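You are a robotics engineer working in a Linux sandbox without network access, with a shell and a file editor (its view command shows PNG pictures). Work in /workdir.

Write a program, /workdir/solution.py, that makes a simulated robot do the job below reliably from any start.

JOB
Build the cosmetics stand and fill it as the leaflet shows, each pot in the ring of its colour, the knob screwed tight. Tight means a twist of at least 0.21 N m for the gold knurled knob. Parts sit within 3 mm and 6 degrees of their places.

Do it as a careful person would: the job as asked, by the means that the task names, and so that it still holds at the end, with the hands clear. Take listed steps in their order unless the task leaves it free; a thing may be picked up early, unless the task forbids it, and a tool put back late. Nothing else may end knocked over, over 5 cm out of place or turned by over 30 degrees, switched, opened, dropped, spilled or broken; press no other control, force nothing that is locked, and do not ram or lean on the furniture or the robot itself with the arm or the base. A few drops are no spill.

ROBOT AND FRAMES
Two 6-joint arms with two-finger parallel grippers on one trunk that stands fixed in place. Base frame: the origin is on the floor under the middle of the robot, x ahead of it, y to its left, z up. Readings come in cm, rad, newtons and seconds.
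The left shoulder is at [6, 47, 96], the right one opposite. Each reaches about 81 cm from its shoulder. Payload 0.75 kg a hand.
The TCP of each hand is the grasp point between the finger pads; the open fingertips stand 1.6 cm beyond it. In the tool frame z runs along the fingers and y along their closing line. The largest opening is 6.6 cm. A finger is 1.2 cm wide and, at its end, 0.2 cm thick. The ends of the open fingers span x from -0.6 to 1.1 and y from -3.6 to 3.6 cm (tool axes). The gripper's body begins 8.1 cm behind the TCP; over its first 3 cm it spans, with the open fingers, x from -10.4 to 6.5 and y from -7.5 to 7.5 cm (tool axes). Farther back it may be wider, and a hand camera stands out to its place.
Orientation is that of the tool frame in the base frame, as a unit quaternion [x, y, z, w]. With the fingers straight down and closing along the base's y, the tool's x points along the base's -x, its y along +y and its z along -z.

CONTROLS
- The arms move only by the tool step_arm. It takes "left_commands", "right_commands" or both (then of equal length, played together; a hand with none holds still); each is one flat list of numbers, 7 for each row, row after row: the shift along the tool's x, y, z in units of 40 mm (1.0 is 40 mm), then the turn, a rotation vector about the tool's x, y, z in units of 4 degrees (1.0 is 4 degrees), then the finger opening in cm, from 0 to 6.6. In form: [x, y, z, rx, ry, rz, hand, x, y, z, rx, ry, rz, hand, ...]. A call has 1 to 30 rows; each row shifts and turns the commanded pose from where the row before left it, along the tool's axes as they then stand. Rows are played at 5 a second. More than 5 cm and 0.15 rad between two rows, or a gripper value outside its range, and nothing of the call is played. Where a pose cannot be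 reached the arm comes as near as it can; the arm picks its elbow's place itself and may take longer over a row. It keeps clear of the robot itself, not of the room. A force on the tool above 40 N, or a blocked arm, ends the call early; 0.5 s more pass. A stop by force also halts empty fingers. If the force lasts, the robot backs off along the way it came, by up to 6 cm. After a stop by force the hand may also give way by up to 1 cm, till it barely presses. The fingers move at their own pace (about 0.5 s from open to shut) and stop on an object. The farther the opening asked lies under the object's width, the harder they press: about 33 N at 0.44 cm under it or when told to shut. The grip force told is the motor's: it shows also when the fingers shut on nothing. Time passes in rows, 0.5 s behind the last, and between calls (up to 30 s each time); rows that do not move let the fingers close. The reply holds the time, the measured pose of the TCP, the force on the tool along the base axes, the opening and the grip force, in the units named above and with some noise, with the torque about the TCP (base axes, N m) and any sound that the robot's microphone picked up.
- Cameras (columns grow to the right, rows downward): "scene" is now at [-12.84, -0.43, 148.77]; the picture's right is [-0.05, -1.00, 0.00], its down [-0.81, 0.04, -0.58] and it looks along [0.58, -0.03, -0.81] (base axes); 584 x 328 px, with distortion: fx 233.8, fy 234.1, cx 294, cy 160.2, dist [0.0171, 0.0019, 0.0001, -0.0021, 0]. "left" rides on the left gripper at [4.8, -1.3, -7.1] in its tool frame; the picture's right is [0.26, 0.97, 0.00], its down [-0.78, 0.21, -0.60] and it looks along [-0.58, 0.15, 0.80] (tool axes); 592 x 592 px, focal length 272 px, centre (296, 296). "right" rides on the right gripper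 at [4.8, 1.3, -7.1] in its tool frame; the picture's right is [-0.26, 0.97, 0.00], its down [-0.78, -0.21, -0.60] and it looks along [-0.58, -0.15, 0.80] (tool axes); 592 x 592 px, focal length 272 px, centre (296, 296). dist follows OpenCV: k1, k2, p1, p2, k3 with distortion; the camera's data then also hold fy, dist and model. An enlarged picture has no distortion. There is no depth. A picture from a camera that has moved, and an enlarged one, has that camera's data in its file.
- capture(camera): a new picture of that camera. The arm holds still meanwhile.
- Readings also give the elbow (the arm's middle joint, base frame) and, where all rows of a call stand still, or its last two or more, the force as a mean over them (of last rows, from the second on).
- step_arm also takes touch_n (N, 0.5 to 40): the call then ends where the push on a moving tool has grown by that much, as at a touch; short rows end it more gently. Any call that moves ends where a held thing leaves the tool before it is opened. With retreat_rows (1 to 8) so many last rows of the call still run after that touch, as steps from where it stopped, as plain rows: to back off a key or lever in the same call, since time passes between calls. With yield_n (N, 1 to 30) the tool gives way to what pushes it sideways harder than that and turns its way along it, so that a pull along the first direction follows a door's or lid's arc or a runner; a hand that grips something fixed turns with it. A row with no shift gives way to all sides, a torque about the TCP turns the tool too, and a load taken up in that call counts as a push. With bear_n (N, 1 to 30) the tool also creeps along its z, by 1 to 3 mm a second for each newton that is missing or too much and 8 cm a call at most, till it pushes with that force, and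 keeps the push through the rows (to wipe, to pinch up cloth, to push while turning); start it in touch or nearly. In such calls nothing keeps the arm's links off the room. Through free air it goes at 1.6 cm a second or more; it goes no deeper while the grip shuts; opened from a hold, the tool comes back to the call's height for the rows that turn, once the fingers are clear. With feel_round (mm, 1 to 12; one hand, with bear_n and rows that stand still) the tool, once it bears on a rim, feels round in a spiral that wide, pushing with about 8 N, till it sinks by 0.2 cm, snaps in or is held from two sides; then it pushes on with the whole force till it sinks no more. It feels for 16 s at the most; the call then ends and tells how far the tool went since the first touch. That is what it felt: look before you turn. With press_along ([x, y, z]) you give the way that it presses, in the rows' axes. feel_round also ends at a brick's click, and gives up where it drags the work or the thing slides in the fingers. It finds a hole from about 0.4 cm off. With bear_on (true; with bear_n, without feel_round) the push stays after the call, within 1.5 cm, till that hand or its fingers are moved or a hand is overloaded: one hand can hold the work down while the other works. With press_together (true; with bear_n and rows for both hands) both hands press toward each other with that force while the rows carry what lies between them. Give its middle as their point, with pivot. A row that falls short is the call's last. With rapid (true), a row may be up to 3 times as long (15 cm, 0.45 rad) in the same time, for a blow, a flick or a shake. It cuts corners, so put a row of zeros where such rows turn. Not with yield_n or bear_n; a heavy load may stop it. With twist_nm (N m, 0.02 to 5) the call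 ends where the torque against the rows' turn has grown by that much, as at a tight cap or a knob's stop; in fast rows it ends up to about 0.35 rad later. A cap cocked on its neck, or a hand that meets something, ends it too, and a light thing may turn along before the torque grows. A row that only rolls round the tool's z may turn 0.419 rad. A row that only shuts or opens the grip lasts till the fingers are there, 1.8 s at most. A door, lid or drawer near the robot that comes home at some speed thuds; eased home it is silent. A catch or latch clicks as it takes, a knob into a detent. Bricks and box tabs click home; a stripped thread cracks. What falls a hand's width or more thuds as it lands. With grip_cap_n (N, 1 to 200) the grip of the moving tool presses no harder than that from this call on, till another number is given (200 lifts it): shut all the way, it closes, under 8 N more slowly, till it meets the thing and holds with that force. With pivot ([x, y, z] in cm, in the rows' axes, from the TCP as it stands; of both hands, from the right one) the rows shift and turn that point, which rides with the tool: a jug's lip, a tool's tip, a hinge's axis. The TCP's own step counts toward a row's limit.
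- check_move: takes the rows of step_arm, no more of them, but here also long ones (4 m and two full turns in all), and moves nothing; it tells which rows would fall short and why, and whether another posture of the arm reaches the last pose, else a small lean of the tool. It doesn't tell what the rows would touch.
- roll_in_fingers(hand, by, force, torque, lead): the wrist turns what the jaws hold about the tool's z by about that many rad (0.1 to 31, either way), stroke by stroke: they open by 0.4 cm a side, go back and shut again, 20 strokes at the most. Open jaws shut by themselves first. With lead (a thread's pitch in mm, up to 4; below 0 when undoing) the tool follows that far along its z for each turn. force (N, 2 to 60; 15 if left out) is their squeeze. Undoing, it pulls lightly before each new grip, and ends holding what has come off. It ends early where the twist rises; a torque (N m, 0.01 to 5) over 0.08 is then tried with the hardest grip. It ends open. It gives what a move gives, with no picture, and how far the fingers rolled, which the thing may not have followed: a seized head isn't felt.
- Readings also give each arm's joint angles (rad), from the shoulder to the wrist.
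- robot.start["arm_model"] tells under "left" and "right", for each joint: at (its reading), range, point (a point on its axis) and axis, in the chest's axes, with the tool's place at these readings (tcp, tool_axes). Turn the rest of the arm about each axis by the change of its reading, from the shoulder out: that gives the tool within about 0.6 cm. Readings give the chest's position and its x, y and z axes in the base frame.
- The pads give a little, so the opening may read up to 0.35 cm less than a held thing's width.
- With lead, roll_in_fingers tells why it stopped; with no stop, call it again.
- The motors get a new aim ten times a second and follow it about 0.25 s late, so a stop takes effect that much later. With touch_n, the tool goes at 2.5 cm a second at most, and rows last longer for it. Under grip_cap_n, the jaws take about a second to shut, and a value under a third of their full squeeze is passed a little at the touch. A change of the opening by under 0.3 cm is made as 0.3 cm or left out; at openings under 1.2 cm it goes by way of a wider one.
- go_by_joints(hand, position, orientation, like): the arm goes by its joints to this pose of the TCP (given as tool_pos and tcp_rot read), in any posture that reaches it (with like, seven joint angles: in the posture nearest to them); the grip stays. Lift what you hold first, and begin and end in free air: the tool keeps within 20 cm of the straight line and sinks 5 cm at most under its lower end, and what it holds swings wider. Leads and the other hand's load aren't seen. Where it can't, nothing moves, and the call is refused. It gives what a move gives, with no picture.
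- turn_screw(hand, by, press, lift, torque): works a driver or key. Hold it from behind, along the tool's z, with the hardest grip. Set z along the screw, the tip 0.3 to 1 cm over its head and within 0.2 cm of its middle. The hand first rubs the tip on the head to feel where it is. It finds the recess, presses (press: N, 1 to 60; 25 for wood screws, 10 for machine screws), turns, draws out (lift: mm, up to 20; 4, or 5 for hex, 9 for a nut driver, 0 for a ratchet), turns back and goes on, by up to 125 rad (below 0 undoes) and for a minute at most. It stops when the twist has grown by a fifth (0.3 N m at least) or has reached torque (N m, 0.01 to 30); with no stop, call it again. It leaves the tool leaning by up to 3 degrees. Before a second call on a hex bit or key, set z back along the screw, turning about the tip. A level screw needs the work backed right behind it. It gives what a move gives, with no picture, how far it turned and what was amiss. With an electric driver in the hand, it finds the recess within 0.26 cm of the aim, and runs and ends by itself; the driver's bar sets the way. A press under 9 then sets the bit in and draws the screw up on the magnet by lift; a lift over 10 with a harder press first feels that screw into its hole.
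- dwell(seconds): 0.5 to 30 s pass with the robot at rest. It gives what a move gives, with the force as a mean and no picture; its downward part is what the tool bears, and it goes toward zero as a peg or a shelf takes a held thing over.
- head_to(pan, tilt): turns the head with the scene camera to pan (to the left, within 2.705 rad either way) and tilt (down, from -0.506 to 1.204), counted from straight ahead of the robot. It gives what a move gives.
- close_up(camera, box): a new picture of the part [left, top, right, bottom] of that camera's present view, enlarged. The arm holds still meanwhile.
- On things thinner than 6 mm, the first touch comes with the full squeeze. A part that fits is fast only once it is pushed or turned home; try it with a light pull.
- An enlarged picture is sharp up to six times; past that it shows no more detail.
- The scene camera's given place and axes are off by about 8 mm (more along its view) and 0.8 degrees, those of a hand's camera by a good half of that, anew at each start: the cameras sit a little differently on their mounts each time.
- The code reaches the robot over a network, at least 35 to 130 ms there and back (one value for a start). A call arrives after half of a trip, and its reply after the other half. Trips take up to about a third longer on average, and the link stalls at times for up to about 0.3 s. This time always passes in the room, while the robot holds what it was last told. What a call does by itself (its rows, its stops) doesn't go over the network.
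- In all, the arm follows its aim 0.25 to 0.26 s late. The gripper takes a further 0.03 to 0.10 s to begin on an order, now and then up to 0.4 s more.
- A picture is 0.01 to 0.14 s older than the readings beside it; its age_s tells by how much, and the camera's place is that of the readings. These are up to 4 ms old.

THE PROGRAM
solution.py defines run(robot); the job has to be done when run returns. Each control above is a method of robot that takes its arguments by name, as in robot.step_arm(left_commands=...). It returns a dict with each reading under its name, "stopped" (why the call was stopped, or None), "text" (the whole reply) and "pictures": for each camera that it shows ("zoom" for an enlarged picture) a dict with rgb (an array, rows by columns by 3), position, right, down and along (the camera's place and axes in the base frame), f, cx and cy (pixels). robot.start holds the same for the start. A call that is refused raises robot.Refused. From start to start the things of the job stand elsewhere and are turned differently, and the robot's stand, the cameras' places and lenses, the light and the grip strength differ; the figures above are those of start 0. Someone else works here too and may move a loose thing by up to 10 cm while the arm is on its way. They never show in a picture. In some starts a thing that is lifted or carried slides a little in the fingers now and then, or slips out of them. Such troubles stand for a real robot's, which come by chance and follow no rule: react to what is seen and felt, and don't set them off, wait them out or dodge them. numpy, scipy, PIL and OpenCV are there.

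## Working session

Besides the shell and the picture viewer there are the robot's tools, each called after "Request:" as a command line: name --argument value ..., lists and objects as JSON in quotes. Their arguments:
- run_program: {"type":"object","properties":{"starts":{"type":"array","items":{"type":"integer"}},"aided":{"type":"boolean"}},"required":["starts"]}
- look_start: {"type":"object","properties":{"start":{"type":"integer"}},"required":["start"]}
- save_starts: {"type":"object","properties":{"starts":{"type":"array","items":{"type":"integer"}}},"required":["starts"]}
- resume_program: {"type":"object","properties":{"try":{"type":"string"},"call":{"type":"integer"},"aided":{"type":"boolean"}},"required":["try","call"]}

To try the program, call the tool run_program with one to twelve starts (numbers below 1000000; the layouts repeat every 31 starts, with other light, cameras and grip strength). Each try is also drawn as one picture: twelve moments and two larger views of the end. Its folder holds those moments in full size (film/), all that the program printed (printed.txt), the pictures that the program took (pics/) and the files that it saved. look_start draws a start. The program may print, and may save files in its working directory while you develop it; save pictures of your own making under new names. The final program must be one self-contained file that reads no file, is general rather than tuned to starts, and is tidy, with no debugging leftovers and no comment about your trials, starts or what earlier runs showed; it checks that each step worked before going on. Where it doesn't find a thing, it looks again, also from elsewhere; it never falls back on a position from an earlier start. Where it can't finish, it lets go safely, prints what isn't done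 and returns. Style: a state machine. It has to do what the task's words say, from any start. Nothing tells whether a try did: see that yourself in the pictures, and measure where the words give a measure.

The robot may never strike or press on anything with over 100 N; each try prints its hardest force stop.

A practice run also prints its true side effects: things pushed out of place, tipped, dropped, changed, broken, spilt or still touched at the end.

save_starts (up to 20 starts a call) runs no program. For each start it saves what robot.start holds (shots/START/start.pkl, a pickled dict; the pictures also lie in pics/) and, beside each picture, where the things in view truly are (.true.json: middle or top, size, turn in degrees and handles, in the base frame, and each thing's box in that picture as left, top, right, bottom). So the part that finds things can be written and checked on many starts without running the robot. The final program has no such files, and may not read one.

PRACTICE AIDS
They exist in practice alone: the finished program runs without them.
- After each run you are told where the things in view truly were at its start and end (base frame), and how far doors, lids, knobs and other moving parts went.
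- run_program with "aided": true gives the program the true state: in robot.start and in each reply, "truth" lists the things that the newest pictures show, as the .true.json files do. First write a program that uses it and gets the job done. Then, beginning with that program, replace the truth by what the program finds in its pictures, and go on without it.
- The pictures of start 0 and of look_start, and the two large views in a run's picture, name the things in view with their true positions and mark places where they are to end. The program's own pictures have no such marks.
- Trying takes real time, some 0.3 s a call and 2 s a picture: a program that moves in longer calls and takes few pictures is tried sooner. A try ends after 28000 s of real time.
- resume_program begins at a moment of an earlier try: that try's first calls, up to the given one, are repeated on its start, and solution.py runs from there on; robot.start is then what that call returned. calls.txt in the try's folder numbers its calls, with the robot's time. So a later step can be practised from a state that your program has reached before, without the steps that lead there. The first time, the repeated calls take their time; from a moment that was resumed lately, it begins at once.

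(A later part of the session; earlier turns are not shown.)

```bash
cd /workdir; cat src/d_vision.py src/e_arm.py
```

```text
# ------------------------------------------------------------------ pictures

def camera_pose(picture):
    axes = np.array([picture["right"], picture["down"], picture["along"]]).T
    return pose(Rotation.from_matrix(axes).as_matrix(), picture["position"])


def stitched(tiles):
    """One picture out of enlarged ones that were taken from the same place."""
    f = np.mean([t["f"] for t in tiles])
    centres = [np.array([t["cx"], t["cy"]]) for t in tiles]
    low = np.min([-c / t["f"] for t, c in zip(tiles, centres)], 0)
    high = np.max([(t["rgb"].shape[1::-1] - c) / t["f"] for t, c in zip(tiles, centres)], 0)
    size = ((high - low) * f).astype(int)
    rgb = np.zeros((size[1], size[0], 3), np.uint8)
    for t, c in zip(tiles, centres):
        scale = f / t["f"]
        warp = np.c_[np.eye(2) * scale, (0.5 - c) * scale - low * f - 0.5]
        cv2.warpAffine(np.asarray(t["rgb"], np.uint8), warp, size.tolist(), rgb, cv2.INTER_LINEAR, cv2.BORDER_TRANSPARENT)
    return dict(tiles[0], rgb=rgb, f=f, cx=-low[0] * f, cy=-low[1] * f)


class View:
    """One picture without distortion, and the pose of its camera (z along the view)."""

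    BINS = 8

    def __init__(self, picture):
        self.f, self.centre = picture["f"], np.array([picture["cx"], picture["cy"]]) - 0.5
        self.rgb = np.ascontiguousarray(picture["rgb"], np.uint8)
        self.pose = camera_pose(picture)
        self.size = np.array(self.rgb.shape[1::-1])
        tone = (np.arange(256, dtype=np.float32) / 255 + 0.01) ** 0.65 * 255
        self.tone = cv2.GaussianBlur(tone[self.rgb], (0, 0), 0.9)
        gx = cv2.Sobel(self.tone, cv2.CV_32F, 1, 0) / 8
        gy = cv2.Sobel(self.tone, cv2.CV_32F, 0, 1) / 8
        xx, yy, xy = (gx * gx).sum(2), (gy * gy).sum(2), (gx * gy).sum(2)
        self.slope = np.sqrt((xx + yy + np.hypot(xx - yy, 2 * xy)) / 2)
        self.facing = np.arctan2(2 * xy, xx - yy) / 2
        self.grain = float(np.clip(np.percentile(self.slope[::3, ::3], 35), 0.5, 3.0))
        self._gaps = None

    @property
    def eye(self):
        return self.pose[:3, 3]

    def project(self, points):
        """Pixels and depths of points."""
        local = (np.asarray(points, float) - self.eye) @ self.pose[:3, :3]
        depth = np.maximum(local[..., 2:], 1e-3)
        return self.centre + self.f * local[..., :2] / depth, depth[..., 0]

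    def shows(self, pixels, border=2):
        return ((pixels >= border) & (pixels <= self.size - 1 - border)).all(-1)

    def ground(self, pixels, height):
        """Where the rays through these pixels meet a level plane."""
        flat = (np.asarray(pixels, float) - self.centre) / self.f
        rays = np.concatenate([flat, np.ones_like(flat[..., :1])], -1) @ self.pose[:3, :3].T
        return self.eye + rays * (height - self.eye[2]) / rays[..., 2:]

    def sample(self, image, points):
        """The values of an image of this view where it shows a table of points; 0 outside it."""
        at = self.project(points)[0].clip(-9999, 9999).astype(np.float32)
        return cv2.remap(image, at[..., 0], at[..., 1], cv2.INTER_LINEAR)

    def gaps(self):
        """For each edge direction, every pixel's distance from the next edge of that direction."""
        if self._gaps is None:
            rows, cols = np.indices(self.slope.shape, np.float32)
            dx, dy = np.cos(self.facing), np.sin(self.facing)
            ridge = self.slope > 2.2 * self.grain + 0.6
            for s in (1, -1):
                ridge &= self.slope >= cv2.remap(self.slope, cols + s * dx, rows + s * dy, cv2.INTER_LINEAR)
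            _, labels, stats, _ = cv2.connectedComponentsWithStats(ridge.astype(np.uint8))
            ridge &= stats[labels, cv2.CC_STAT_AREA] >= 6
            maps = []
            for b in range(self.BINS):
                alike = np.abs(wrap(self.facing - b * np.pi / self.BINS, np.pi)) < 0.33
                maps.append(cv2.distanceTransform((~(ridge & alike)).astype(np.uint8), cv2.DIST_L2, 3))
            self._gaps = np.minimum(maps, 200)
        return self._gaps

    def crossings(self, pixels, normals, reach):
        """Edges met along each normal: their offsets in pixels and their weights (0 where there is none)."""
        steps = np.arange(-reach - 2, reach + 3)
        tangents = normals[:, ::-1] * (1, -1)
        profile = 0
        for along in (-1.5, 0, 1.5):
            at = ((pixels + along * tangents)[:, None] + steps[:, None] * normals[:, None]).astype(np.float32)
            profile = profile + cv2.remap(self.tone, at[..., 0], at[..., 1], cv2.INTER_LINEAR,
                                          borderMode=cv2.BORDER_REPLICATE) / 3
        slope = np.linalg.norm(profile[:, 2:] - profile[:, :-2], axis=2) / 2
        before, here, after = slope[:, :-2], slope[:, 1:-1], slope[:, 2:]
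        peak = (here >= before) & (here > after) & (here > 1.5 * self.grain + 0.4)
        offsets = steps[2:-2] + np.clip((after - before) / (2 * (2 * here - before - after) + 1e-6), -0.5, 0.5)
        return offsets, np.where(peak, here ** 2 / (here ** 2 + (3 * self.grain + 1) ** 2), 0)


def hidden(points, eye, bodies, skin):
    """Which points the bodies (shapes with their poses) hide from eye."""
    out = np.zeros(len(points), bool)
    if len(points):
        middle = points.mean(0)
        ray, size = middle - eye, np.linalg.norm(points - middle, axis=1).max()
        for shape, place in bodies:
            to_body = apply(place, shape.bounds.mean(0)) - eye
            aside = norm(to_body - ray * min(max(to_body @ ray / (ray @ ray), 0), 1))
            if aside < size + norm(shape.bounds[1] - shape.bounds[0]) / 2:
                back = inverse(place)
                out[~out] = shape.hides(apply(back, points[~out]), apply(back, eye), skin)
    return out


def visible_edges(view, bodies, others, spacing):
    """Points and tangents of the edges of bodies that the view can show, some spacing pixels apart."""
    found = []
    for shape, place in bodies:
        rows = shape.edges(apply(inverse(place), view.eye))
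        points, tangents = apply(place, rows[:, :3]), rows[:, 3:] @ place[:3, :3].T
        pixels, depth = view.project(points)
        length = np.linalg.norm(view.project(points + tangents * Shape.PITCH)[0] - pixels, axis=1)
        keep = view.shows(pixels) & (depth > 1) & ((np.arange(len(rows)) * 0.618034) % 1 < length / spacing)
        found.append(np.c_[points, tangents][keep])
    found = np.concatenate(found)
    for group, skin in ((bodies, Shape.SKIN), (others, -0.05)):
        found = found[~hidden(found[:, :3], view.eye, group, skin)]
    return found[:, :3], found[:, 3:]


def image_motion(view, points, tangents, about):
    """Pixels, edge normals, and how the pixels move with a step of the body (see nudged)."""
    pixels, depth = view.project(points)
    flat = (pixels - view.centre) / view.f
    axes = view.pose[:3, :3].T
    by_shift = (axes[:2] - flat[..., None] * axes[2]) * (view.f / depth)[:, None, None]
    along = (by_shift * tangents[:, None]).sum(2)
    normals = along[:, ::-1] * (1, -1) / (np.linalg.norm(along, axis=1, keepdims=True) + 1e-9)
    return pixels, normals, np.concatenate([by_shift, np.cross((points - about)[:, None], by_shift)], 2)


def spread(place=0.0, height=None, lean=0.0, yaw=None):
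    """A square root of the covariance of a step: cm sideways and upward, degrees of lean and yaw."""
    height, yaw = place if height is None else height, lean if yaw is None else yaw
    return np.diag([place, place, height, lean * DEG, lean * DEG, yaw * DEG])


@dataclass
class Fit:
    pose: np.ndarray
    match: float          # share of the visible edges that the pictures show
    count: int            # number of edge points that could be seen
    doubt: np.ndarray     # standard error of the step at the body's middle


def best_of(fits):
    return max(fits, key=lambda fit: fit.match)


class Fitter:
    """Finds the pose of rigidly joined shapes from their edges in some views."""

    def __init__(self, views, bodies, others=(), middle=(0, 0, 0)):
        self.views, self.bodies, self.others, self.middle = views, bodies, list(others), middle
        self.rng = np.random.default_rng(0)

    def edges(self, view, place, spacing):
        return visible_edges(view, [(s, place @ m) for s, m in self.bodies], self.others, spacing)

    def search(self, guess, root, keep):
        """The best few poses near a guess, by annealed sampling."""
        about = apply(guess, self.middle)
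        tables = []
        for view in self.views:
            points, tangents = self.edges(view, guess, 5)
            pick = self.rng.permutation(len(points))[:260 // len(self.views)]
            if len(pick) > 5:
                pixels, normals, motion = image_motion(view, points[pick], tangents[pick], about)
                bins = np.round(np.arctan2(normals[:, 1], normals[:, 0]) / np.pi * View.BINS).astype(int)
                tables.append((view, pixels, (motion @ root).astype(np.float32), bins % View.BINS))
        if not tables:
            return [guess]
        size = root.shape[1]
        cloud = self.rng.normal(size=(2500, size)).astype(np.float32)
        stiff = sum(np.einsum("nij,nik->jk", m, m) / len(m) for _, _, m, _ in tables) / len(tables)
        blur = np.sqrt(np.trace(stiff)) / 4
        for _ in range(9):
            blur = max(blur, 1.2)
            score = -0.004 * (cloud ** 2).sum(1)
            for view, pixels, motion, bins in tables:
                at = np.rint(pixels[..., None] + motion @ cloud.T).astype(int)
                gap = view.gaps()[bins[:, None], at[:, 1].clip(0, view.size[1] - 1),
                                  at[:, 0].clip(0, view.size[0] - 1)]
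                score += (1 / (1 + (gap / blur) ** 2)).mean(0) / len(tables)
            cloud = cloud[np.argsort(-score)[:70]]
            if blur <= 1.2:
                break
            scatter = np.linalg.cholesky(np.linalg.inv(stiff / (1.3 * blur) ** 2 + 4 * np.eye(size)))
            noise = self.rng.normal(size=(1050, size)) @ scatter.T
            cloud = np.r_[cloud, np.tile(cloud, (15, 1)) + noise].astype(np.float32)
            blur *= 0.62
        best = []
        for c in cloud:
            if len(best) < keep and all((c - b) @ stiff @ (c - b) > 9 for b in best):
                best.append(c)
        return [nudged(guess, root @ b, about) for b in best]

    def refine(self, place, guess, root, widths=(5.0, 3.0, 1.8, 1.0)):
        """Robust least squares on the edge offsets, with the guess and its spread as a prior."""
        about = apply(guess, self.middle)
        z = np.linalg.lstsq(root, step_between(guess, place, about), rcond=None)[0]
        match, count, system = 0.0, 0, np.eye(len(z))
        for width in widths:
            place = nudged(guess, root @ z, about)
            reach, rows, offsets, weights = int(2 * width + 2), [], [], []
            for view in self.views:
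                points, tangents = self.edges(view, place, 5)
                if len(points):
                    pixels, normals, motion = image_motion(view, points, tangents, apply(place, self.middle))
                    o, w = view.crossings(pixels, normals, reach)
                    rows.append((motion * normals[..., None]).sum(1) @ root)
                    offsets.append(o)
                    weights.append(w)
            if not rows:
                break
            rows, offsets, weights = np.concatenate(rows), np.concatenate(offsets), np.concatenate(weights)
            index, change = np.arange(len(rows)), np.zeros(len(z))
            for _ in range(5):
                miss = offsets - (rows @ change)[:, None]
                pull = weights / (1 + (miss / width) ** 2) ** 2
                best = pull.argmax(1)
                w = pull[index, best] / (2.5 * width) ** 2
                system = rows.T @ (rows * w[:, None]) + np.eye(len(z))
                change = np.linalg.solve(system, rows.T @ (w * offsets[index, best]) - z)
            z = z + change
            miss = offsets - (rows @ change)[:, None]
            match, count = float((np.sqrt(weights) * np.exp(-(miss / 1.5) ** 4)).max(1).mean()), len(rows)
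        doubt = np.sqrt(np.diag(root @ np.linalg.solve(system, root.T)))
        return Fit(nudged(guess, root @ z, about), match, count, doubt)

    def find(self, guess, root, keep=3):
        return best_of(self.refine(p, guess, root) for p in self.search(guess, root, keep))


# ------------------------------------------------------------------ arms

class Trouble(Exception):
    """A step did not work as planned."""


class Linkage:
    """Kinematics and bulk of one arm; joint angles are counted alike on both sides."""

    UPPER, CRANK, FORE, HAND = np.hypot(30, 6), np.arctan2(6, 30), 30.0, 19.97
    REACH = 59.0
    LOW = np.array([-2.0, -1.60, 0.15, -2.6, 0.25, -2.9])
    HIGH = np.array([2.0, 1.15, 2.80, 2.6, 2.05, 2.9])

    def __init__(self, hand, chest):
        self.hand, self.base = hand, shift(*np.add(chest, (6, 47 * hand, 0)))
        self.finger = np.array([(x, r + 0.05 * (FINGERTIP - z), z, r)
                                for z in (1.45, 1.0, 0.4, -0.3, -1.1, -2.0, -3.0, -4.2, -5.5, -7.0)
                                for r in [np.interp(z, (-4, 1.6), (1.05, 0.13))]
                                for half in [np.interp(z, (-6, -5, 1.6), (2.0, 2.7, 0.6)) - r]
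                                for x in np.linspace(-half, half, 4 if z > -2.5 else 3)])
        self.palm = np.array([(x, y, -9.3, 1.7) for x in (-1.2, 1.2) for y in np.linspace(-6.2, 6.2, 7)]
                             + [(-1.4, y, -12.0, 3.1) for y in (-1.5, 1.5)]
                             + [(x, y, -12.3, 2.6) for x in (-5.5, -7.5, -9.5) for y in (-1, 1)]
                             + [(3.5, -1.4 * hand, -9.0, 1.5), (5.4, -1.45 * hand, -7.9, 1.8), (0, 0, -16, 3.8)])

    def chain(self, q):
        """The tool's pose, and the places of wrist and elbow."""
        waist = self.base[:3, :3] @ rot_z(q[0])
        elbow = self.base[:3, 3] + waist @ rot_y(q[1] + self.CRANK)[:, 2] * self.UPPER
        fore = waist @ rot_y(q[1] + q[2])
        wrist = elbow + fore[:, 2] * self.FORE
        rot = fore @ rot_z(q[3]) @ rot_y(q[4]) @ rot_z(q[5])
        return pose(rot, wrist + rot[:, 2] * self.HAND), wrist, elbow

    def tool(self, q):
        return self.chain(q)[0]

    def wrist(self, tools):
        """The wrist's place, counted from the shoulder."""
        return (tools[..., :3, 3] - tools[..., :3, 2] * self.HAND - self.base[:3, 3]) @ self.base[:3, :3]

    def posture(self, tools):
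        """The joint angles for each tool pose, with the wrist bent forward."""
        w = self.wrist(tools)
        span = np.linalg.norm(w, axis=-1)
        waist = np.arctan2(w[..., 1], w[..., 0])
        bend = np.arccos(np.clip((span ** 2 - self.UPPER ** 2 - self.FORE ** 2) / (2 * self.UPPER * self.FORE), -1, 1))
        upper = np.arccos(w[..., 2] / span) - np.arctan2(self.FORE * np.sin(bend), self.UPPER + self.FORE * np.cos(bend))
        cw, sw, cp, sp = np.cos(waist), np.sin(waist), np.cos(upper + bend), np.sin(upper + bend)
        fore = np.stack([np.stack(axis, -1) for axis in
                         ((cw * cp, sw * cp, -sp), (-sw, cw, 0 * sw), (cw * sp, sw * sp, cp))], -2)
        r = fore @ self.base[:3, :3].T @ tools[..., :3, :3]
        return np.stack([waist, upper - self.CRANK, bend + self.CRANK, np.arctan2(r[..., 1, 2], r[..., 0, 2]),
                         np.arccos(np.clip(r[..., 2, 2], -1, 1)), np.arctan2(r[..., 2, 1], -r[..., 2, 0])], -1)

    def reaches(self, tools, spare=0.0):
        q = self.posture(tools)
        within = ((q > self.LOW + 0.1 * spare) & (q < self.HIGH - 0.1 * spare)).all(-1)
        return within & (np.linalg.norm(self.wrist(tools), axis=-1) < self.REACH - spare)

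    def fingers(self, opening):
        """Balls (middle and radius) that fill the fingers, in the tool's frame."""
        one = self.finger + (0, opening / 2, 0, 0)
        return np.r_[one, one * (1, -1, 1, 1)]

    def bulk(self, q, opening, load=()):
        """Balls that fill the forearm, the gripper and its load, in the base frame."""
        tool, wrist, elbow = self.chain(q)
        hand = np.r_[self.fingers(opening), self.palm, np.reshape(load, (-1, 4))]
        fore = np.c_[np.linspace(wrist, elbow, 6), np.full(6, 4.3)]
        return np.r_[np.c_[apply(tool, hand[:, :3]), hand[:, 3]], fore]


class Arm(Linkage):
    """One arm with its gripper and camera. Poses are true ones; `read` is the arm as its motors tell it."""

    OPEN, EMPTY = 6.6, 0.15
    SAG = np.array([0, 0.015, 0.010, 0, 0, 0])
    BACK_OFF = np.array([0.009, 0.032, 0.018, 0, 0, 0])
    STROKE = 2.7          # how far the last joint turns either way
    SLACK = 1.0           # how far the command has to rise before a hand that came down follows

    def __init__(self, robot, side, chest):
        super().__init__(1 if side == "left" else -1, chest)
        self.robot, self.side, self.read = robot, side, Linkage(self.hand, chest)
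        self.offsets, self.mount_error, self.mount, self.lens = np.zeros(6), np.eye(4), None, None
        self.take_readings(robot.start)
        self.aim, self.opening = self.read_pose, self.OPEN
        self.park = self.posture(pose(rot_y(np.pi), (24, 39 * self.hand, 109)))

    def take_readings(self, reply):
        turn, place, self.width, torque = (reply[f"{self.side}_{name}"]
                                           for name in ("tcp_rot", "tool_pos", "gripper_width", "wrist_torque"))
        self.read_pose = pose(Rotation.from_quat(turn).as_matrix(), place)
        self.twist = -self.read_pose[:3, 2] @ torque

    def find_mount(self):
        """Notes where the readings put the camera on the resting hand."""
        self.call("dwell", seconds=1.0)
        before = self.read_pose
        self.lens = self.robot.capture(camera=self.side)["pictures"][self.side]
        self.call("dwell", seconds=0.5)
        self.mount = inverse(blend(before, self.read_pose, 0.5)) @ camera_pose(self.lens)

    @property
    def joints(self):
        return self.read.posture(self.read_pose) + self.offsets

    @property
    def pose(self):
        return self.tool(self.joints)

    def aim_for(self, true):
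        """The command for a true pose, if the joints give way as they do now."""
        return self.read.tool(self.posture(true) - self.joints + self.read.posture(self.aim))

    def as_read(self, move):
        return self.read_pose[:3, :3] @ self.pose[:3, :3].T @ move

    def screen(self):
        """The fingers, as they hide things from the hand's own camera."""
        return Shape(self.fingers(self.width)), self.pose

    def look(self, points=None, margin=0.0):
        """A view of the hand's camera: the whole picture, or enlarged round some points."""
        box = None
        if points is not None:
            local = apply(inverse(self.pose @ self.mount_error @ self.mount), points)
            depth = np.maximum(local[:, 2:], 2.0)
            pixels = self.lens["f"] * local[:, :2] / depth + (self.lens["cx"], self.lens["cy"])
            whole = self.lens["rgb"].shape[0]
            size = max(np.ptp(pixels, axis=0).max() + 2 * margin * self.lens["f"] / depth.min(), whole / 4)
            if size < 0.85 * whole:
                corner = ((pixels.min(0) + pixels.max(0) - size) / 2).clip(0, whole - size - 0.1)
                box = np.r_[corner, corner + size].round(1).tolist()
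        if box:
            view = View(self.robot.close_up(camera=self.side, box=box)["pictures"]["zoom"])
        else:
            view = View(self.robot.capture(camera=self.side)["pictures"][self.side])
        self.read_pose = view.pose @ inverse(self.mount)
        view.pose = self.pose @ self.mount_error @ self.mount
        return view

    def call(self, control, **arguments):
        try:
            reply = getattr(self.robot, control)(**arguments)
        except self.robot.Refused as refusal:
            self.aim = self.read_pose
            raise Trouble(f"the {self.side} arm refused a move: {refusal}")
        self.take_readings(reply)
        return reply

    def play(self, aims, **options):
        """Steps the command through these poses, one row each."""
        for first in range(0, len(aims), 30):
            rows = []
            for aim in aims[first:first + 30]:
                step = inverse(self.aim) @ aim
                move, turn = (step[:3, 3] / 4).round(3), (vector_of(step[:3, :3]) / (4 * DEG)).round(3)
                self.aim = self.aim @ pose(rot_of(turn * 4 * DEG), move * 4)
                rows += [*move.tolist(), *turn.tolist(), float(self.opening)]
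            reply = self.call("step_arm", **{f"{self.side}_commands": rows}, **options)
            if reply["stopped"]:
                self.aim = self.read_pose
                raise Trouble(f"the {self.side} arm stopped: {reply['stopped']}")

    @staticmethod
    def paced(path, shift_step, turn_step):
        """Poses along a path (a function of the share of the way), at most these steps apart, easing in and out."""
        shares = np.linspace(0, 1, 25)
        poses = [path(share) for share in shares]
        steps = np.array([step_between(a, b, a[:3, 3]) for a, b in zip(poses, poses[1:])])
        sizes = np.maximum(np.linalg.norm(steps[:, :3], axis=1) / shift_step, np.linalg.norm(steps[:, 3:], axis=1) / turn_step)
        way = np.r_[0, np.cumsum(sizes + 1e-6)]
        speeds = np.ones(int(way[-1]) + (3 if way[-1] > 2 else 1))
        if len(speeds) > 3:
            speeds[[0, 1, -2, -1]] = 0.3, 0.7, 0.7, 0.3
        return [path(share) for share in np.interp(np.cumsum(speeds) / speeds.sum() * way[-1], way, shares)]

    def travel(self, postures):
        """Goes through these postures, with all joints moving evenly between them."""
        aims, here = [], self.read.posture(self.aim)
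        for q in postures:
            there = q - self.offsets - self.SAG
            aims += self.paced(lambda share: self.read.tool(here + share * (there - here)), 4.4, 0.13)
            here = there
        self.play(aims)
        if norm(self.pose[:3, 3] - self.tool(postures[-1])[:3, 3]) > 4:
            self.aim = self.read_pose
            raise Trouble(f"the {self.side} arm fell short")

    def glide(self, *moves, step=1.5, **options):
        """Shifts the tool along straight lines."""
        aims = [self.aim]
        for move in map(self.as_read, moves):
            start = aims[-1]
            aims += self.paced(lambda share: shift(*move * share) @ start, step, 1.0)
        self.play(aims[1:], **options)

    def draw(self, move, step=1.0):
        """Shifts the tool by at least about this much, however far its command lies the other way."""
        way, goal = unit(move), self.pose[:3, 3] + move
        for _ in range(5):
            short = (goal - self.pose[:3, 3]) @ way
            if short > 0.3:
                self.glide(way * (short + 0.6 * self.SLACK), step=step)

    def steer(self, target, step):
        """Moves and turns the tool in a straight line to a pose."""
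        start = self.pose
        self.play(self.paced(lambda share: self.aim_for(blend(start, target, share)), step, 0.04 * step))

    def settle(self, frame, target, play, onward=-UP, rounds=6):
        """Brings a frame that rides with the tool to a target pose, and tells whether it is within the play.

        The joints stick, so each try comes from the same side, the one from which the tool is to go onward.
        """
        tool = target @ inverse(frame)
        turns_back = self.posture(shift(*onward) @ tool) - self.posture(tool) < (-0.001, -np.inf, -0.003, 0, 0, 0)
        back_off = np.where(turns_back, -self.BACK_OFF, self.BACK_OFF)
        for done in range(rounds + 1):
            here = self.pose @ frame
            miss = step_between(here, target, here[:3, 3])
            square = norm(miss[3:]) < 0.6 * DEG or done > 2
            near = norm(miss[:3] @ target[:3, :3] / play) < 1
            if done == rounds or done and square and near:
                return near
            if square:
                aim = shift(*self.as_read(miss[:3]) * (0.75 if done > 1 else 1)) @ self.aim
            else:
                aim = self.aim_for(tool)
            q = self.read.posture(aim)
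            back = shift(*self.read.chain(q - back_off)[1] - self.read.chain(q)[1]) @ aim
            start = self.aim
            away = self.paced(lambda share: blend(start, back, share), 2.0, 0.08)
            self.play([*(away if len(away) > 1 else [blend(start, back, 0.5), back]), blend(back, aim, 0.5), aim, aim])

    def tries(self, aims, **options):
        """Plays rows that may well end early, and tells whether they run to their end."""
        before = self.read_pose
        try:
            self.play(aims, **options)
        except Trouble:
            return False
        if "bear_n" in options:
            self.aim = shift(*(self.read_pose - before)[:3, 3]) @ self.aim
        return True

    def feel(self, width, force):
        """Presses what the hand holds down, and feels round for a hole in a spiral of this width in mm."""
        self.tries([self.aim] * 2, bear_n=force, feel_round=width, press_along=(-self.pose[2, :3]).round(3).tolist())

    def roll(self, angle, pace=0.41, **options):
        """Turns the last joint to an angle, and tells whether it gets there."""
        turn = angle - self.read.posture(self.aim)[5]
        return self.tries([self.aim @ spin(a) for a in np.linspace(0, turn, int(abs(turn) / pace) + 2)[1:]], **options)

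    def grip(self, opening, **options):
        self.opening = opening
        self.play([self.aim], **options)

    def swing(self, q):
        """Goes by the joints to a posture."""
        aim = self.read.tool(q)
        signs = np.array([-self.hand, 1, 1, -self.hand, 1, -self.hand])
        reply = self.call("go_by_joints", hand=self.side, position=aim[:3, 3].tolist(),
                          orientation=Rotation.from_matrix(aim[:3, :3]).as_quat().tolist(),
                          like=np.insert(q * signs, 2, 0).tolist())
        self.aim = self.read_pose if reply["stopped"] else aim
        if reply["stopped"]:
            raise Trouble(f"the {self.side} arm stopped: {reply['stopped']}")

    def stow(self):
        """Goes to the parking posture without knowing the room: folded close when it starts on the outer side."""
        q = self.joints
        if q[0] * self.hand > -0.1:
            folded = np.array([q[0], -0.87, 1.9, 0, 1.95, np.pi / 2 * self.hand])
            self.swing(folded)
            self.swing(np.r_[self.park[0], folded[1:]])
        elif self.pose[2, 3] < self.tool(self.park)[2, 3] - 3:
            self.swing(np.minimum(q + (0, -0.22, 0, 0, 0.22, 0), self.HIGH))
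        self.swing(self.park)


class Head:
    """The scene camera, which stays turned to the table."""

    def __init__(self, robot, pan):
        self.robot, self.correction = robot, np.eye(4)
        robot.head_to(pan=pan, tilt=0.9)
        self.whole = View(robot.capture(camera="scene")["pictures"]["scene"])

    def look(self, points, columns=1, rows=1):
        """A view round some points, stitched from enlarged pictures."""
        pixels = self.whole.project(apply(inverse(self.correction), points))[0]
        low, high = pixels.min(0).clip(0, self.whole.size - 20), pixels.max(0).clip(20, self.whole.size)
        tile, tiles = (high - low) / (columns, rows), []
        for at in np.ndindex(columns, rows):
            box = np.r_[(low + tile * at - 3).clip(0), np.minimum(low + tile * at + tile + 3, self.whole.size)]
            tiles.append(self.robot.close_up(camera="scene", box=box.tolist())["pictures"]["zoom"])
        view = View(stitched(tiles))
        view.pose = self.correction @ view.pose
        return view
```

```bash
cd /workdir; cat src/f_world.py src/g_cal.py
```

```text
# ------------------------------------------------------------------ what stands where

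MAT_COLOUR = np.array([0.367, 0.51, 0.467], np.float32)
COLOURS = {  # hue (degrees), saturation and brightness, in light that gives the mat its colour
    "white": ((-60, 300), (0.0, 0.13), 0.72),
    "pink": ((-30, 12), (0.09, 0.42), 0.35),
    "pale": ((-60, 50), (0.0, 0.42), 0.25),
    "red": ((-25, 16), (0.42, 1.0), 0.12),
    "gold": ((26, 100), (0.42, 1.0), 0.12),
    "yellow": ((36, 66), (0.40, 1.0), 0.2),
    "green": ((122, 160), (0.40, 1.0), 0.12),
    "blue": ((192, 236), (0.36, 1.0), 0.12),
    "purple": ((240, 295), (0.24, 1.0), 0.12),
}


def level_grid(xs, ys, z):
    return np.stack(np.broadcast_arrays(xs[:, None], ys[None], z), -1).astype(float)


@dataclass(eq=False)
class Thing:
    kind: Kind
    pose: np.ndarray = None     # None while it is not known
    seat: np.ndarray = None     # its pose in the foot's frame, once it is on the stand
    failures: Counter = field(default_factory=Counter)    # how often each grip has not worked


class World:
    """The room, the stand and the loose parts, as far as they have been seen."""

    MAT_SHAPE, RACKS_SHAPE, RAILS_SHAPE = mat_shape(), racks_shape(), rails_shape()
    ROOM, PLATFORM = room_shapes(), platform_shape()
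    LAYER = block((-26, -62, -9), (49, 62, 7.5))      # the room in which loose parts may stand

    def __init__(self):
        self.mat = None
        self.foot = Thing(FOOT)
        self.steps = [[Thing(kind) for kind in step] for step in LEAFLET]
        self.parts = sum(self.steps, [])
        self.rings = {}
        self.mirages = []     # kinds and poses that the scene camera has shown, and a closer look has not

    def with_foot_at(self, place):
        world = copy(self)
        world.foot = Thing(FOOT, place)
        return world

    def due(self):
        """The parts that the leaflet's first unfinished step still needs."""
        return next(filter(None, ([t for t in step if t.seat is None] for step in self.steps)), [])

    def seated(self, kind):
        return [t.seat for t in self.parts if t.kind is kind and t.seat is not None]

    def seats(self, kind):
        """The free seats for a part of this kind, in the foot's frame."""
        if kind in POTS:
            seats = [shift(*diagonal(self.rings[kind.colour], RING_CIRCLE), kind.level)]
        elif kind is LIPSTICK:
            seats = [shift(*apply(self.seated(TRAY)[0], (*diagonal(k, SOCKET_CIRCLE), 0))[:2], kind.level) for k in range(4)]
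        elif kind is DIVIDER:
            seats = []
            for turn in FOOT.turns:
                groove, lugs = apply(self.seated(COLUMN)[0] @ turn, (1.65, 0, 7)), apply(turn, (8.7, 0, 0))
                way = unit((lugs - groove) * (1, 1, 0))
                seats.append(pose(rot_z(bearing(way)), lugs - way * (8.7 - DIVIDER_MIDDLE) + UP * kind.level))
        else:
            seats = [shift(z=kind.level)]
        return [s for s in seats if all(norm((s - taken)[:3, 3]) > 1 for taken in self.seated(kind))]

    @property
    def loose(self):
        return [t for t in self.parts if t.seat is None]

    @property
    def is_light(self):
        """Whether the stand is still light enough for a shoulder to lift."""
        return len(self.parts) - len(self.loose) <= 3

    def stand(self):
        """The foot and all that sits on it, in the foot's frame."""
        return [(FOOT.shape, np.eye(4))] + [(t.kind.shape, t.seat) for t in self.parts if t.seat is not None]

    def bodies(self, thing):
        """The shapes that move with a thing, in its frame."""
        return self.stand() if thing is self.foot else [(thing.kind.shape, np.eye(4))]

    def paints(self, thing):
        """Colours, and the points of a thing that have them, in its frame."""
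        rings = [(colour, ring_points(k)) for colour, k in self.rings.items() if thing is self.foot]
        return rings + [(colour, apply(m, points)) for shape, m in self.bodies(thing) for colour, points in shape.paints]

    def things(self, without=()):
        """Shapes and poses of the stand and the loose parts."""
        found = [(t.kind.shape, t.pose) for t in self.loose if t.pose is not None and t not in without]
        if self.foot.pose is not None and self.foot not in without:
            found += [(shape, self.foot.pose @ seat) for shape, seat in self.stand()]
        return found

    def fixtures(self):
        """The racks and the rails; these lie squarely under the washer while it is on them."""
        rails = self.mat @ shift(*RAILS)
        for thing in self.loose:
            if thing.kind is WASHER and thing.pose is not None and apart(rails, thing.pose)[0] < 0.8:
                rails = pose(rails[:3, :3], thing.pose[:3, 3])
        return [(self.RACKS_SHAPE, self.mat), (self.RAILS_SHAPE, rails)]

    def screens(self, without=()):
        """What may hide a thing in a picture."""
        return self.things(without) + self.fixtures() + [(self.PLATFORM, np.eye(4))]

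    def solids(self, without=()):
        return self.screens(without) + [(shape, self.mat) for shape in (self.MAT_SHAPE, *self.ROOM)]

    def clutter(self, *without):
        """Points all over the loose parts, the racks and the rails."""
        corners = [apply(place, list(product(*box.T))) for shape, place in self.fixtures() for box in shape.boxes]
        return np.concatenate(corners + [apply(t.pose, t.kind.outline) for t in self.loose
                                         if t.pose is not None and t not in without])

    @staticmethod
    def clearance(balls, solids):
        """The least gap between some balls and some solids, counted up to 3 cm."""
        least, middle = 3.0, balls[:, :3].mean(0)
        size = (np.linalg.norm(balls[:, :3] - middle, axis=1) + balls[:, 3]).max()
        for shape, place in solids:
            back = inverse(place)
            if box_distance(apply(back, middle)[None], shape.bounds[None])[0, 0] < size + least:
                least = min(least, (shape.distance(apply(back, balls[:, :3]), balls[:, 3] + least) - balls[:, 3]).min())
        return least

    def off_mat(self, point):
        """How far a point lies outside the mat (below 0 inside), and the way out."""
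        local = apply(inverse(self.mat), point)[:2]
        over = np.abs(local) - MAT_HALF
        way = over.clip(0) if over.max() > 0 else (over == over.max()) * 1.0
        return norm(over.clip(0)) + min(over.max(), 0), self.mat[:3, :2] @ unit(way * np.sign(local))

    def rests(self, kind, view, pixel, lying):
        """Poses in which a part could rest with its coloured patch at this pixel."""
        patch = UP * kind.patch[0]

        def seen_at(rot, base):
            return pose(rot, view.ground(pixel, base + (rot @ patch)[2]) - rot @ patch)

        if lying:
            off = self.off_mat(view.ground(pixel, MAT + kind.radius))[0]
            return [seen_at(rot_z(a) @ rot_y(np.pi / 2), z + kind.radius)
                    for z, fits in ((MAT, off < 2), (TABLE, off > -1)) if fits for a in np.arange(12) * np.pi / 6]
        off, way = self.off_mat(seen_at(np.eye(3), MAT)[:3, 3])
        levels = [(np.eye(3), z) for z, fits in ((MAT, off < 2), (TABLE, off > kind.radius - 3)) if fits]
        if kind.radius > 1.4 and -2 < off < kind.radius + 1:
            lean = np.arcsin(min((MAT - TABLE) / (kind.radius + max(off, 0)), 0.34))
            levels.append((rot_of(np.cross(UP, way) * lean), TABLE + kind.radius * np.sin(lean)))
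        yaws = yaw_of(self.mat) + np.arange(0, 360 / (kind.folds or 360), 30) * DEG
        return [seen_at(rot @ rot_z(a), z) for rot, z in levels for a in yaws]

    def holders(self, kind):
        """The poses in which racks and rails hold parts of this kind."""
        return [self.mat @ shift(*at) for at in {DIVIDER: RACKS, WASHER: [RAILS]}.get(kind, [])]

    def unsteady(self, kind, place):
        """How far a standing part is from a pose in which mat or table would bear it."""
        if lean_of(place) > 5 * DEG:
            return 0.0
        off = self.off_mat(place[:3, 3])[0]
        return max(0.0, off if place[2, 3] > (MAT + TABLE) / 2 else kind.radius - off)

    def crowded(self, kind, place):
        """Whether a part at this place would stand in a thing that is known."""
        core = apply(place, [UP * kind.height * share for share in (0.15, 0.5, 0.85)])
        for other in self.loose:
            if other.pose is not None:
                gap = norm(apply(other.pose, UP * other.kind.height / 2) - core[1])
                if gap < max(0.7 * (kind.half_width + other.kind.half_width), 1.5):
                    return True
        return any(shape.distance(apply(inverse(m), core), 2).min() < max(min(kind.half_width, 2) - 0.7, -0.1)
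                   for shape, m in self.things())


def find_mat(view):
    """The mat's pose as this view shows it, or None."""
    xs, ys = np.arange(10, 90, 0.5), np.arange(-70, 70, 0.5)
    red, green, _ = np.moveaxis(view.sample(view.tone, level_grid(xs, ys, MAT)), 2, 0)
    greenness = cv2.blur((green - red) / (green + red + 40), (MAT_HALF[::-1] * 4).astype(int).tolist())
    row, column = np.unravel_index(greenness.argmax(), greenness.shape)
    fit = Fitter([view], [(World.MAT_SHAPE, np.eye(4))]).find(shift(xs[row], ys[column], MAT), spread(1.5, 0.8, 0.8, 2))
    return fit.pose if fit.match > 0.35 else None


class Finder:
    """Looks for parts in one view: by their colour first, then by their edges."""

    CELL = 0.25
    SURE, CERTAIN = 0.66, 0.76

    def __init__(self, world, view, screens=(), mirages=()):
        self.world, self.view, self.screens, self.mirages = world, view, list(screens), mirages
        smooth = cv2.GaussianBlur(view.rgb, (0, 0), 1.0).astype(np.float32)
        on_mat = view.sample(smooth, apply(world.mat, level_grid(np.arange(-14, 15), np.arange(-38, 39), 0)))
        on_mat = on_mat[on_mat.min(2) > 0]
        mat = np.median(on_mat, 0) if len(on_mat) else MAT_COLOUR * 200
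        gain = MAT_COLOUR / mat
        self.hsv = cv2.cvtColor(np.minimum(smooth * gain, 255 * gain.min()), cv2.COLOR_RGB2HSV)
        self.hsv[..., 0] = (self.hsv[..., 0] + 60) % 360 - 60
        self.masks = {}

    def mask(self, colour):
        if colour not in self.masks:
            hue, saturation, brightness = COLOURS[colour]
            inside = cv2.inRange(self.hsv, (hue[0], saturation[0], brightness), (hue[1], saturation[1], 99))
            self.masks[colour] = cv2.dilate(inside, None).astype(np.float32) / 255
        return self.masks[colour]

    def blobs(self, kind):
        """Pixels at which the part's colour shows in about the right size, the likeliest first."""
        height, radius = kind.patch
        grid = level_grid(np.arange(-26, 24, self.CELL), np.arange(-60, 60, self.CELL), height)
        points = apply(self.world.mat, grid)
        top = self.view.sample(self.mask(kind.colour), points)
        taken = np.zeros(self.hsv.shape[:2], np.uint8)
        for shape, place in self.world.things():
            pixels, depth = self.view.project(apply(place, shape.marks[shape.marks[:, 2] < 8, :3]))
            if depth.min() > 1:
                cv2.fillConvexPoly(taken, cv2.convexHull(pixels.astype(np.int32)), 1)
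        size = 0.55 * radius / self.CELL
        score = cv2.GaussianBlur(top, (0, 0), size) - cv2.GaussianBlur(top, (0, 0), 2 * size)
        on_leaflet = (grid[..., 0] + height > 19) & (np.abs(grid[..., 1] + 6) < 30)
        score[on_leaflet | (self.view.sample(taken, points) > 0)] *= 0.25
        for _ in range(24):
            row, column = np.unravel_index(score.argmax(), score.shape)
            if score[row, column] < 0.02:
                return
            cv2.circle(score, (int(column), int(row)), int((radius + 0.8) / self.CELL), 0, -1)
            yield self.view.project(points[row, column])[0]

    def coloured(self, thing, place, reach=0.0):
        """The share of the part's painted faces that show their colours, at the best pose within reach; and that pose."""
        moves = np.arange(-reach, reach + 0.01, self.CELL)
        moves = level_grid(moves, moves, 0).reshape(-1, 3)
        colours, points = zip(*self.world.paints(thing))
        colours, points = np.repeat(colours, [len(p) for p in points]), apply(place, np.concatenate(points))
        facing = ~hidden(points, self.view.eye, [(shape, place @ m) for shape, m in self.world.bodies(thing)], Shape.SKIN)
        shown = facing & ~hidden(points, self.view.eye, self.world.screens([thing]) + self.screens, 0)
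        score = np.zeros(len(moves))
        for colour in set(colours[shown]):
            score += self.view.sample(self.mask(colour), points[shown & (colours == colour)] + moves[:, None]).sum(1)
        score = score / max(shown.sum(), 0.6 * facing.sum(), 1) - 0.01 * np.linalg.norm(moves, axis=1)
        return score.max(), shift(*moves[score.argmax()]) @ place

    def fitter(self, thing):
        return Fitter([self.view], self.world.bodies(thing), self.world.screens([thing]) + self.screens, thing.kind.middle)

    def ring_colours(self):
        """For each colour, the number of the foot's ring that has it."""
        rings = apply(self.world.foot.pose, [ring_points(k) for k in range(4)])
        shares = {pot.colour: self.view.sample(self.mask(pot.colour), rings).mean(1) for pot in POTS}
        order = max(permutations(range(4)), key=lambda ks: sum(share[k] for share, k in zip(shares.values(), ks)))
        return dict(zip(shares, order))

    def guesses(self, thing, lying):
        """Poses worth a closer look, the likeliest first."""
        kind, found = thing.kind, []
        for rank, pixel in enumerate(self.blobs(kind)):
            for place in self.world.rests(kind, self.view, pixel, lying):
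                if not self.world.crowded(kind, place):
                    share, place = self.coloured(thing, place, 1.5)
                    if share > 0.4:
                        found.append((0.03 * rank - share, place))
            if len(found) > 30:
                break
        held = [place for place in self.world.holders(kind) if not self.world.crowded(kind, place)]
        return held + [place for _, place in sorted(found, key=lambda f: f[0])[:18]]

    def confirm(self, thing, least):
        """The pose of a part that was known, or None if the view shows that it has gone."""
        fit = self.fitter(thing).find(thing.pose, spread(0.3, 0.05, 0.5, 2), 1)
        if fit.count < 15:
            return thing.pose
        if fit.match * min(1.0, 0.3 + self.coloured(thing, fit.pose)[0]) < 0.9 * least:
            return None
        return thing.pose if apart(thing.pose, fit.pose)[0] < 0.7 else fit.pose

    def stand(self, least):
        """The stand's pose: the known one if the view agrees with it, else the best one round about, or None."""
        foot, known, fitter = self.world.foot, self.world.foot.pose, self.fitter(self.world.foot)
        fit = fitter.find(known, spread(0.6, 0.2, 0.3, 5))
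        if fit.match < self.SURE:
            pan = Fitter([self.view], [(pan_shape(), np.eye(4))], fitter.others)
            spot = best_of(pan.find(shift(x, y) @ known, spread(1.2, 0.2, 0.3, 0), 1)
                           for x, y in product(range(-12, 13, 3), repeat=2))
            fit = best_of([fit] + [fitter.find(place @ turn, spread(0.6, 0.2, 0.3, 6), 1)
                                   for place in (known, spot.pose) for turn in TURNS[:6]])
        if fit.match < least:
            return None
        places = FOOT.turned_like(fit.pose, known) @ FOOT.turns
        place = places[np.argmax([self.coloured(foot, place)[0] for place in places] + np.array([0.03, 0, 0, 0]))]
        distance, angle = apart(known, place)
        return known if distance < 0.9 and angle < 5 * DEG else upright(place, MAT)

    def is_mirage(self, kind, place):
        return any(other is kind and norm((place - seen)[:3, 3]) < 1.2 and place[:3, 2] @ seen[:3, 2] > 0.9
                   for other, seen in self.mirages)

    def find(self, thing, least):
        """The pose of a part that is missing, if some place matches it by at least this much."""
        kind, fitter, best, found = thing.kind, self.fitter(thing), least, None
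        for lying in (False, True)[:1 + kind.can_lie]:
            if best > self.SURE:
                break
            for guess in self.guesses(thing, lying):
                slack = 3.0 if lean_of(guess) > 0.05 else 0.4
                fit = fitter.find(guess, spread(0.4 + 0.1 * kind.radius, 0.08 * slack, slack,
                                                12 if kind.folds or lying else 0), 2)
                score = fit.match * min(1.0, 0.1 + self.coloured(thing, fit.pose)[0])
                score -= 0.2 * min(self.world.unsteady(kind, fit.pose), 1.0) + 0.05 * lying
                self.log.append((kind.name, lying, round(score, 2), round(fit.match, 2), fit.pose))
                if score > best and not self.world.crowded(kind, fit.pose) and not self.is_mirage(kind, fit.pose):
                    best, found = score, fit.pose
                if best > self.CERTAIN:
                    break
        return found

    log = []


# ------------------------------------------------------------------ calibration

class Calibration:
    """Finds from views of the stand's foot how an arm differs from its readings.

    The unknowns are the offsets of the six joints, the seat of the camera and the seat of the shoulder.
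    """

    SPREAD = np.r_[np.array([1.5, 1, 1, 3, 3, 3]) * DEG, [0.5] * 3, [0.5 * DEG] * 3, [1.0] * 3, [0.7 * DEG] * 3]
    NOISE = np.r_[[0.02] * 3, [0.05 * DEG] * 3]
    MIDDLE = UP * 2

    def __init__(self, arm, foot):
        self.arm, self.foot, self.sightings, self.errors = arm, foot, [], np.zeros(18)

    def camera(self, read_joints, errors):
        tool = nudged(self.arm.read.tool(read_joints + errors[:6]), errors[12:], self.arm.read.base[:3, 3])
        return tool @ pose(rot_of(errors[9:12]), errors[6:9]) @ self.arm.mount

    def viewpoints(self, is_free, count):
        """Free postures whose views of the foot together tell the most."""
        arm, rng, middle, options = self.arm, np.random.default_rng(0), apply(self.foot, self.MIDDLE), []
        for _ in range(8000):
            ray = -rot_z(rng.uniform(0, 2 * np.pi)) @ rot_y(rng.uniform(0.1, 1.0))[:, 2]
            turn = turn_onto(UP, ray) @ rot_z(rng.uniform(0, 2 * np.pi)) @ rot_y(rng.uniform(0, 0.4))
            camera = pose(turn @ rot_z(rng.uniform(0, 2 * np.pi)), middle - ray * rng.uniform(27, 44))
            tool = camera @ inverse(arm.mount)
            q = arm.posture(tool)
            if arm.reaches(tool, 2.0) and np.abs(q[[3, 5]]).max() < 2 and is_free(q):
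                effects = np.array([step_between(camera, self.camera(q, e / 100), middle) * 100 / self.NOISE
                                    for e in np.diag(self.SPREAD)])
                options.append((q, effects @ effects.T))
            if len(options) == 120:
                break
        known, chosen = np.eye(18), []
        while options and len(chosen) < count:
            q, gain = options.pop(np.argmax([np.linalg.slogdet(known + gain)[1] for _, gain in options]))
            known = known + gain
            chosen.append(q)
        return chosen

    def misses(self, errors):
        return np.array([step_between(self.foot, self.camera(q, errors) @ seen, apply(self.foot, self.MIDDLE))
                         for q, seen in self.sightings]) / self.NOISE

    def add(self, view, foot):
        """Takes in the foot's pose as the arm's latest view gave it, and puts the arm right."""
        self.sightings.append((self.arm.read.posture(self.arm.read_pose), inverse(view.pose) @ foot))
        self.errors = errors = least_squares(lambda e: np.r_[self.misses(e).ravel(), e / self.SPREAD], self.errors,
                                             x_scale=self.SPREAD, loss="soft_l1", f_scale=1.5).x
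        self.arm.offsets, self.arm.mount_error = errors[:6], pose(rot_of(errors[9:12]), errors[6:9])
        self.arm.base = nudged(self.arm.read.base, errors[12:], self.arm.read.base[:3, 3])

    def agreeing(self):
        """The number of views that the result explains."""
        return int((np.abs(self.misses(self.errors)).max(1) < 6).sum()) if self.sightings else 0
```

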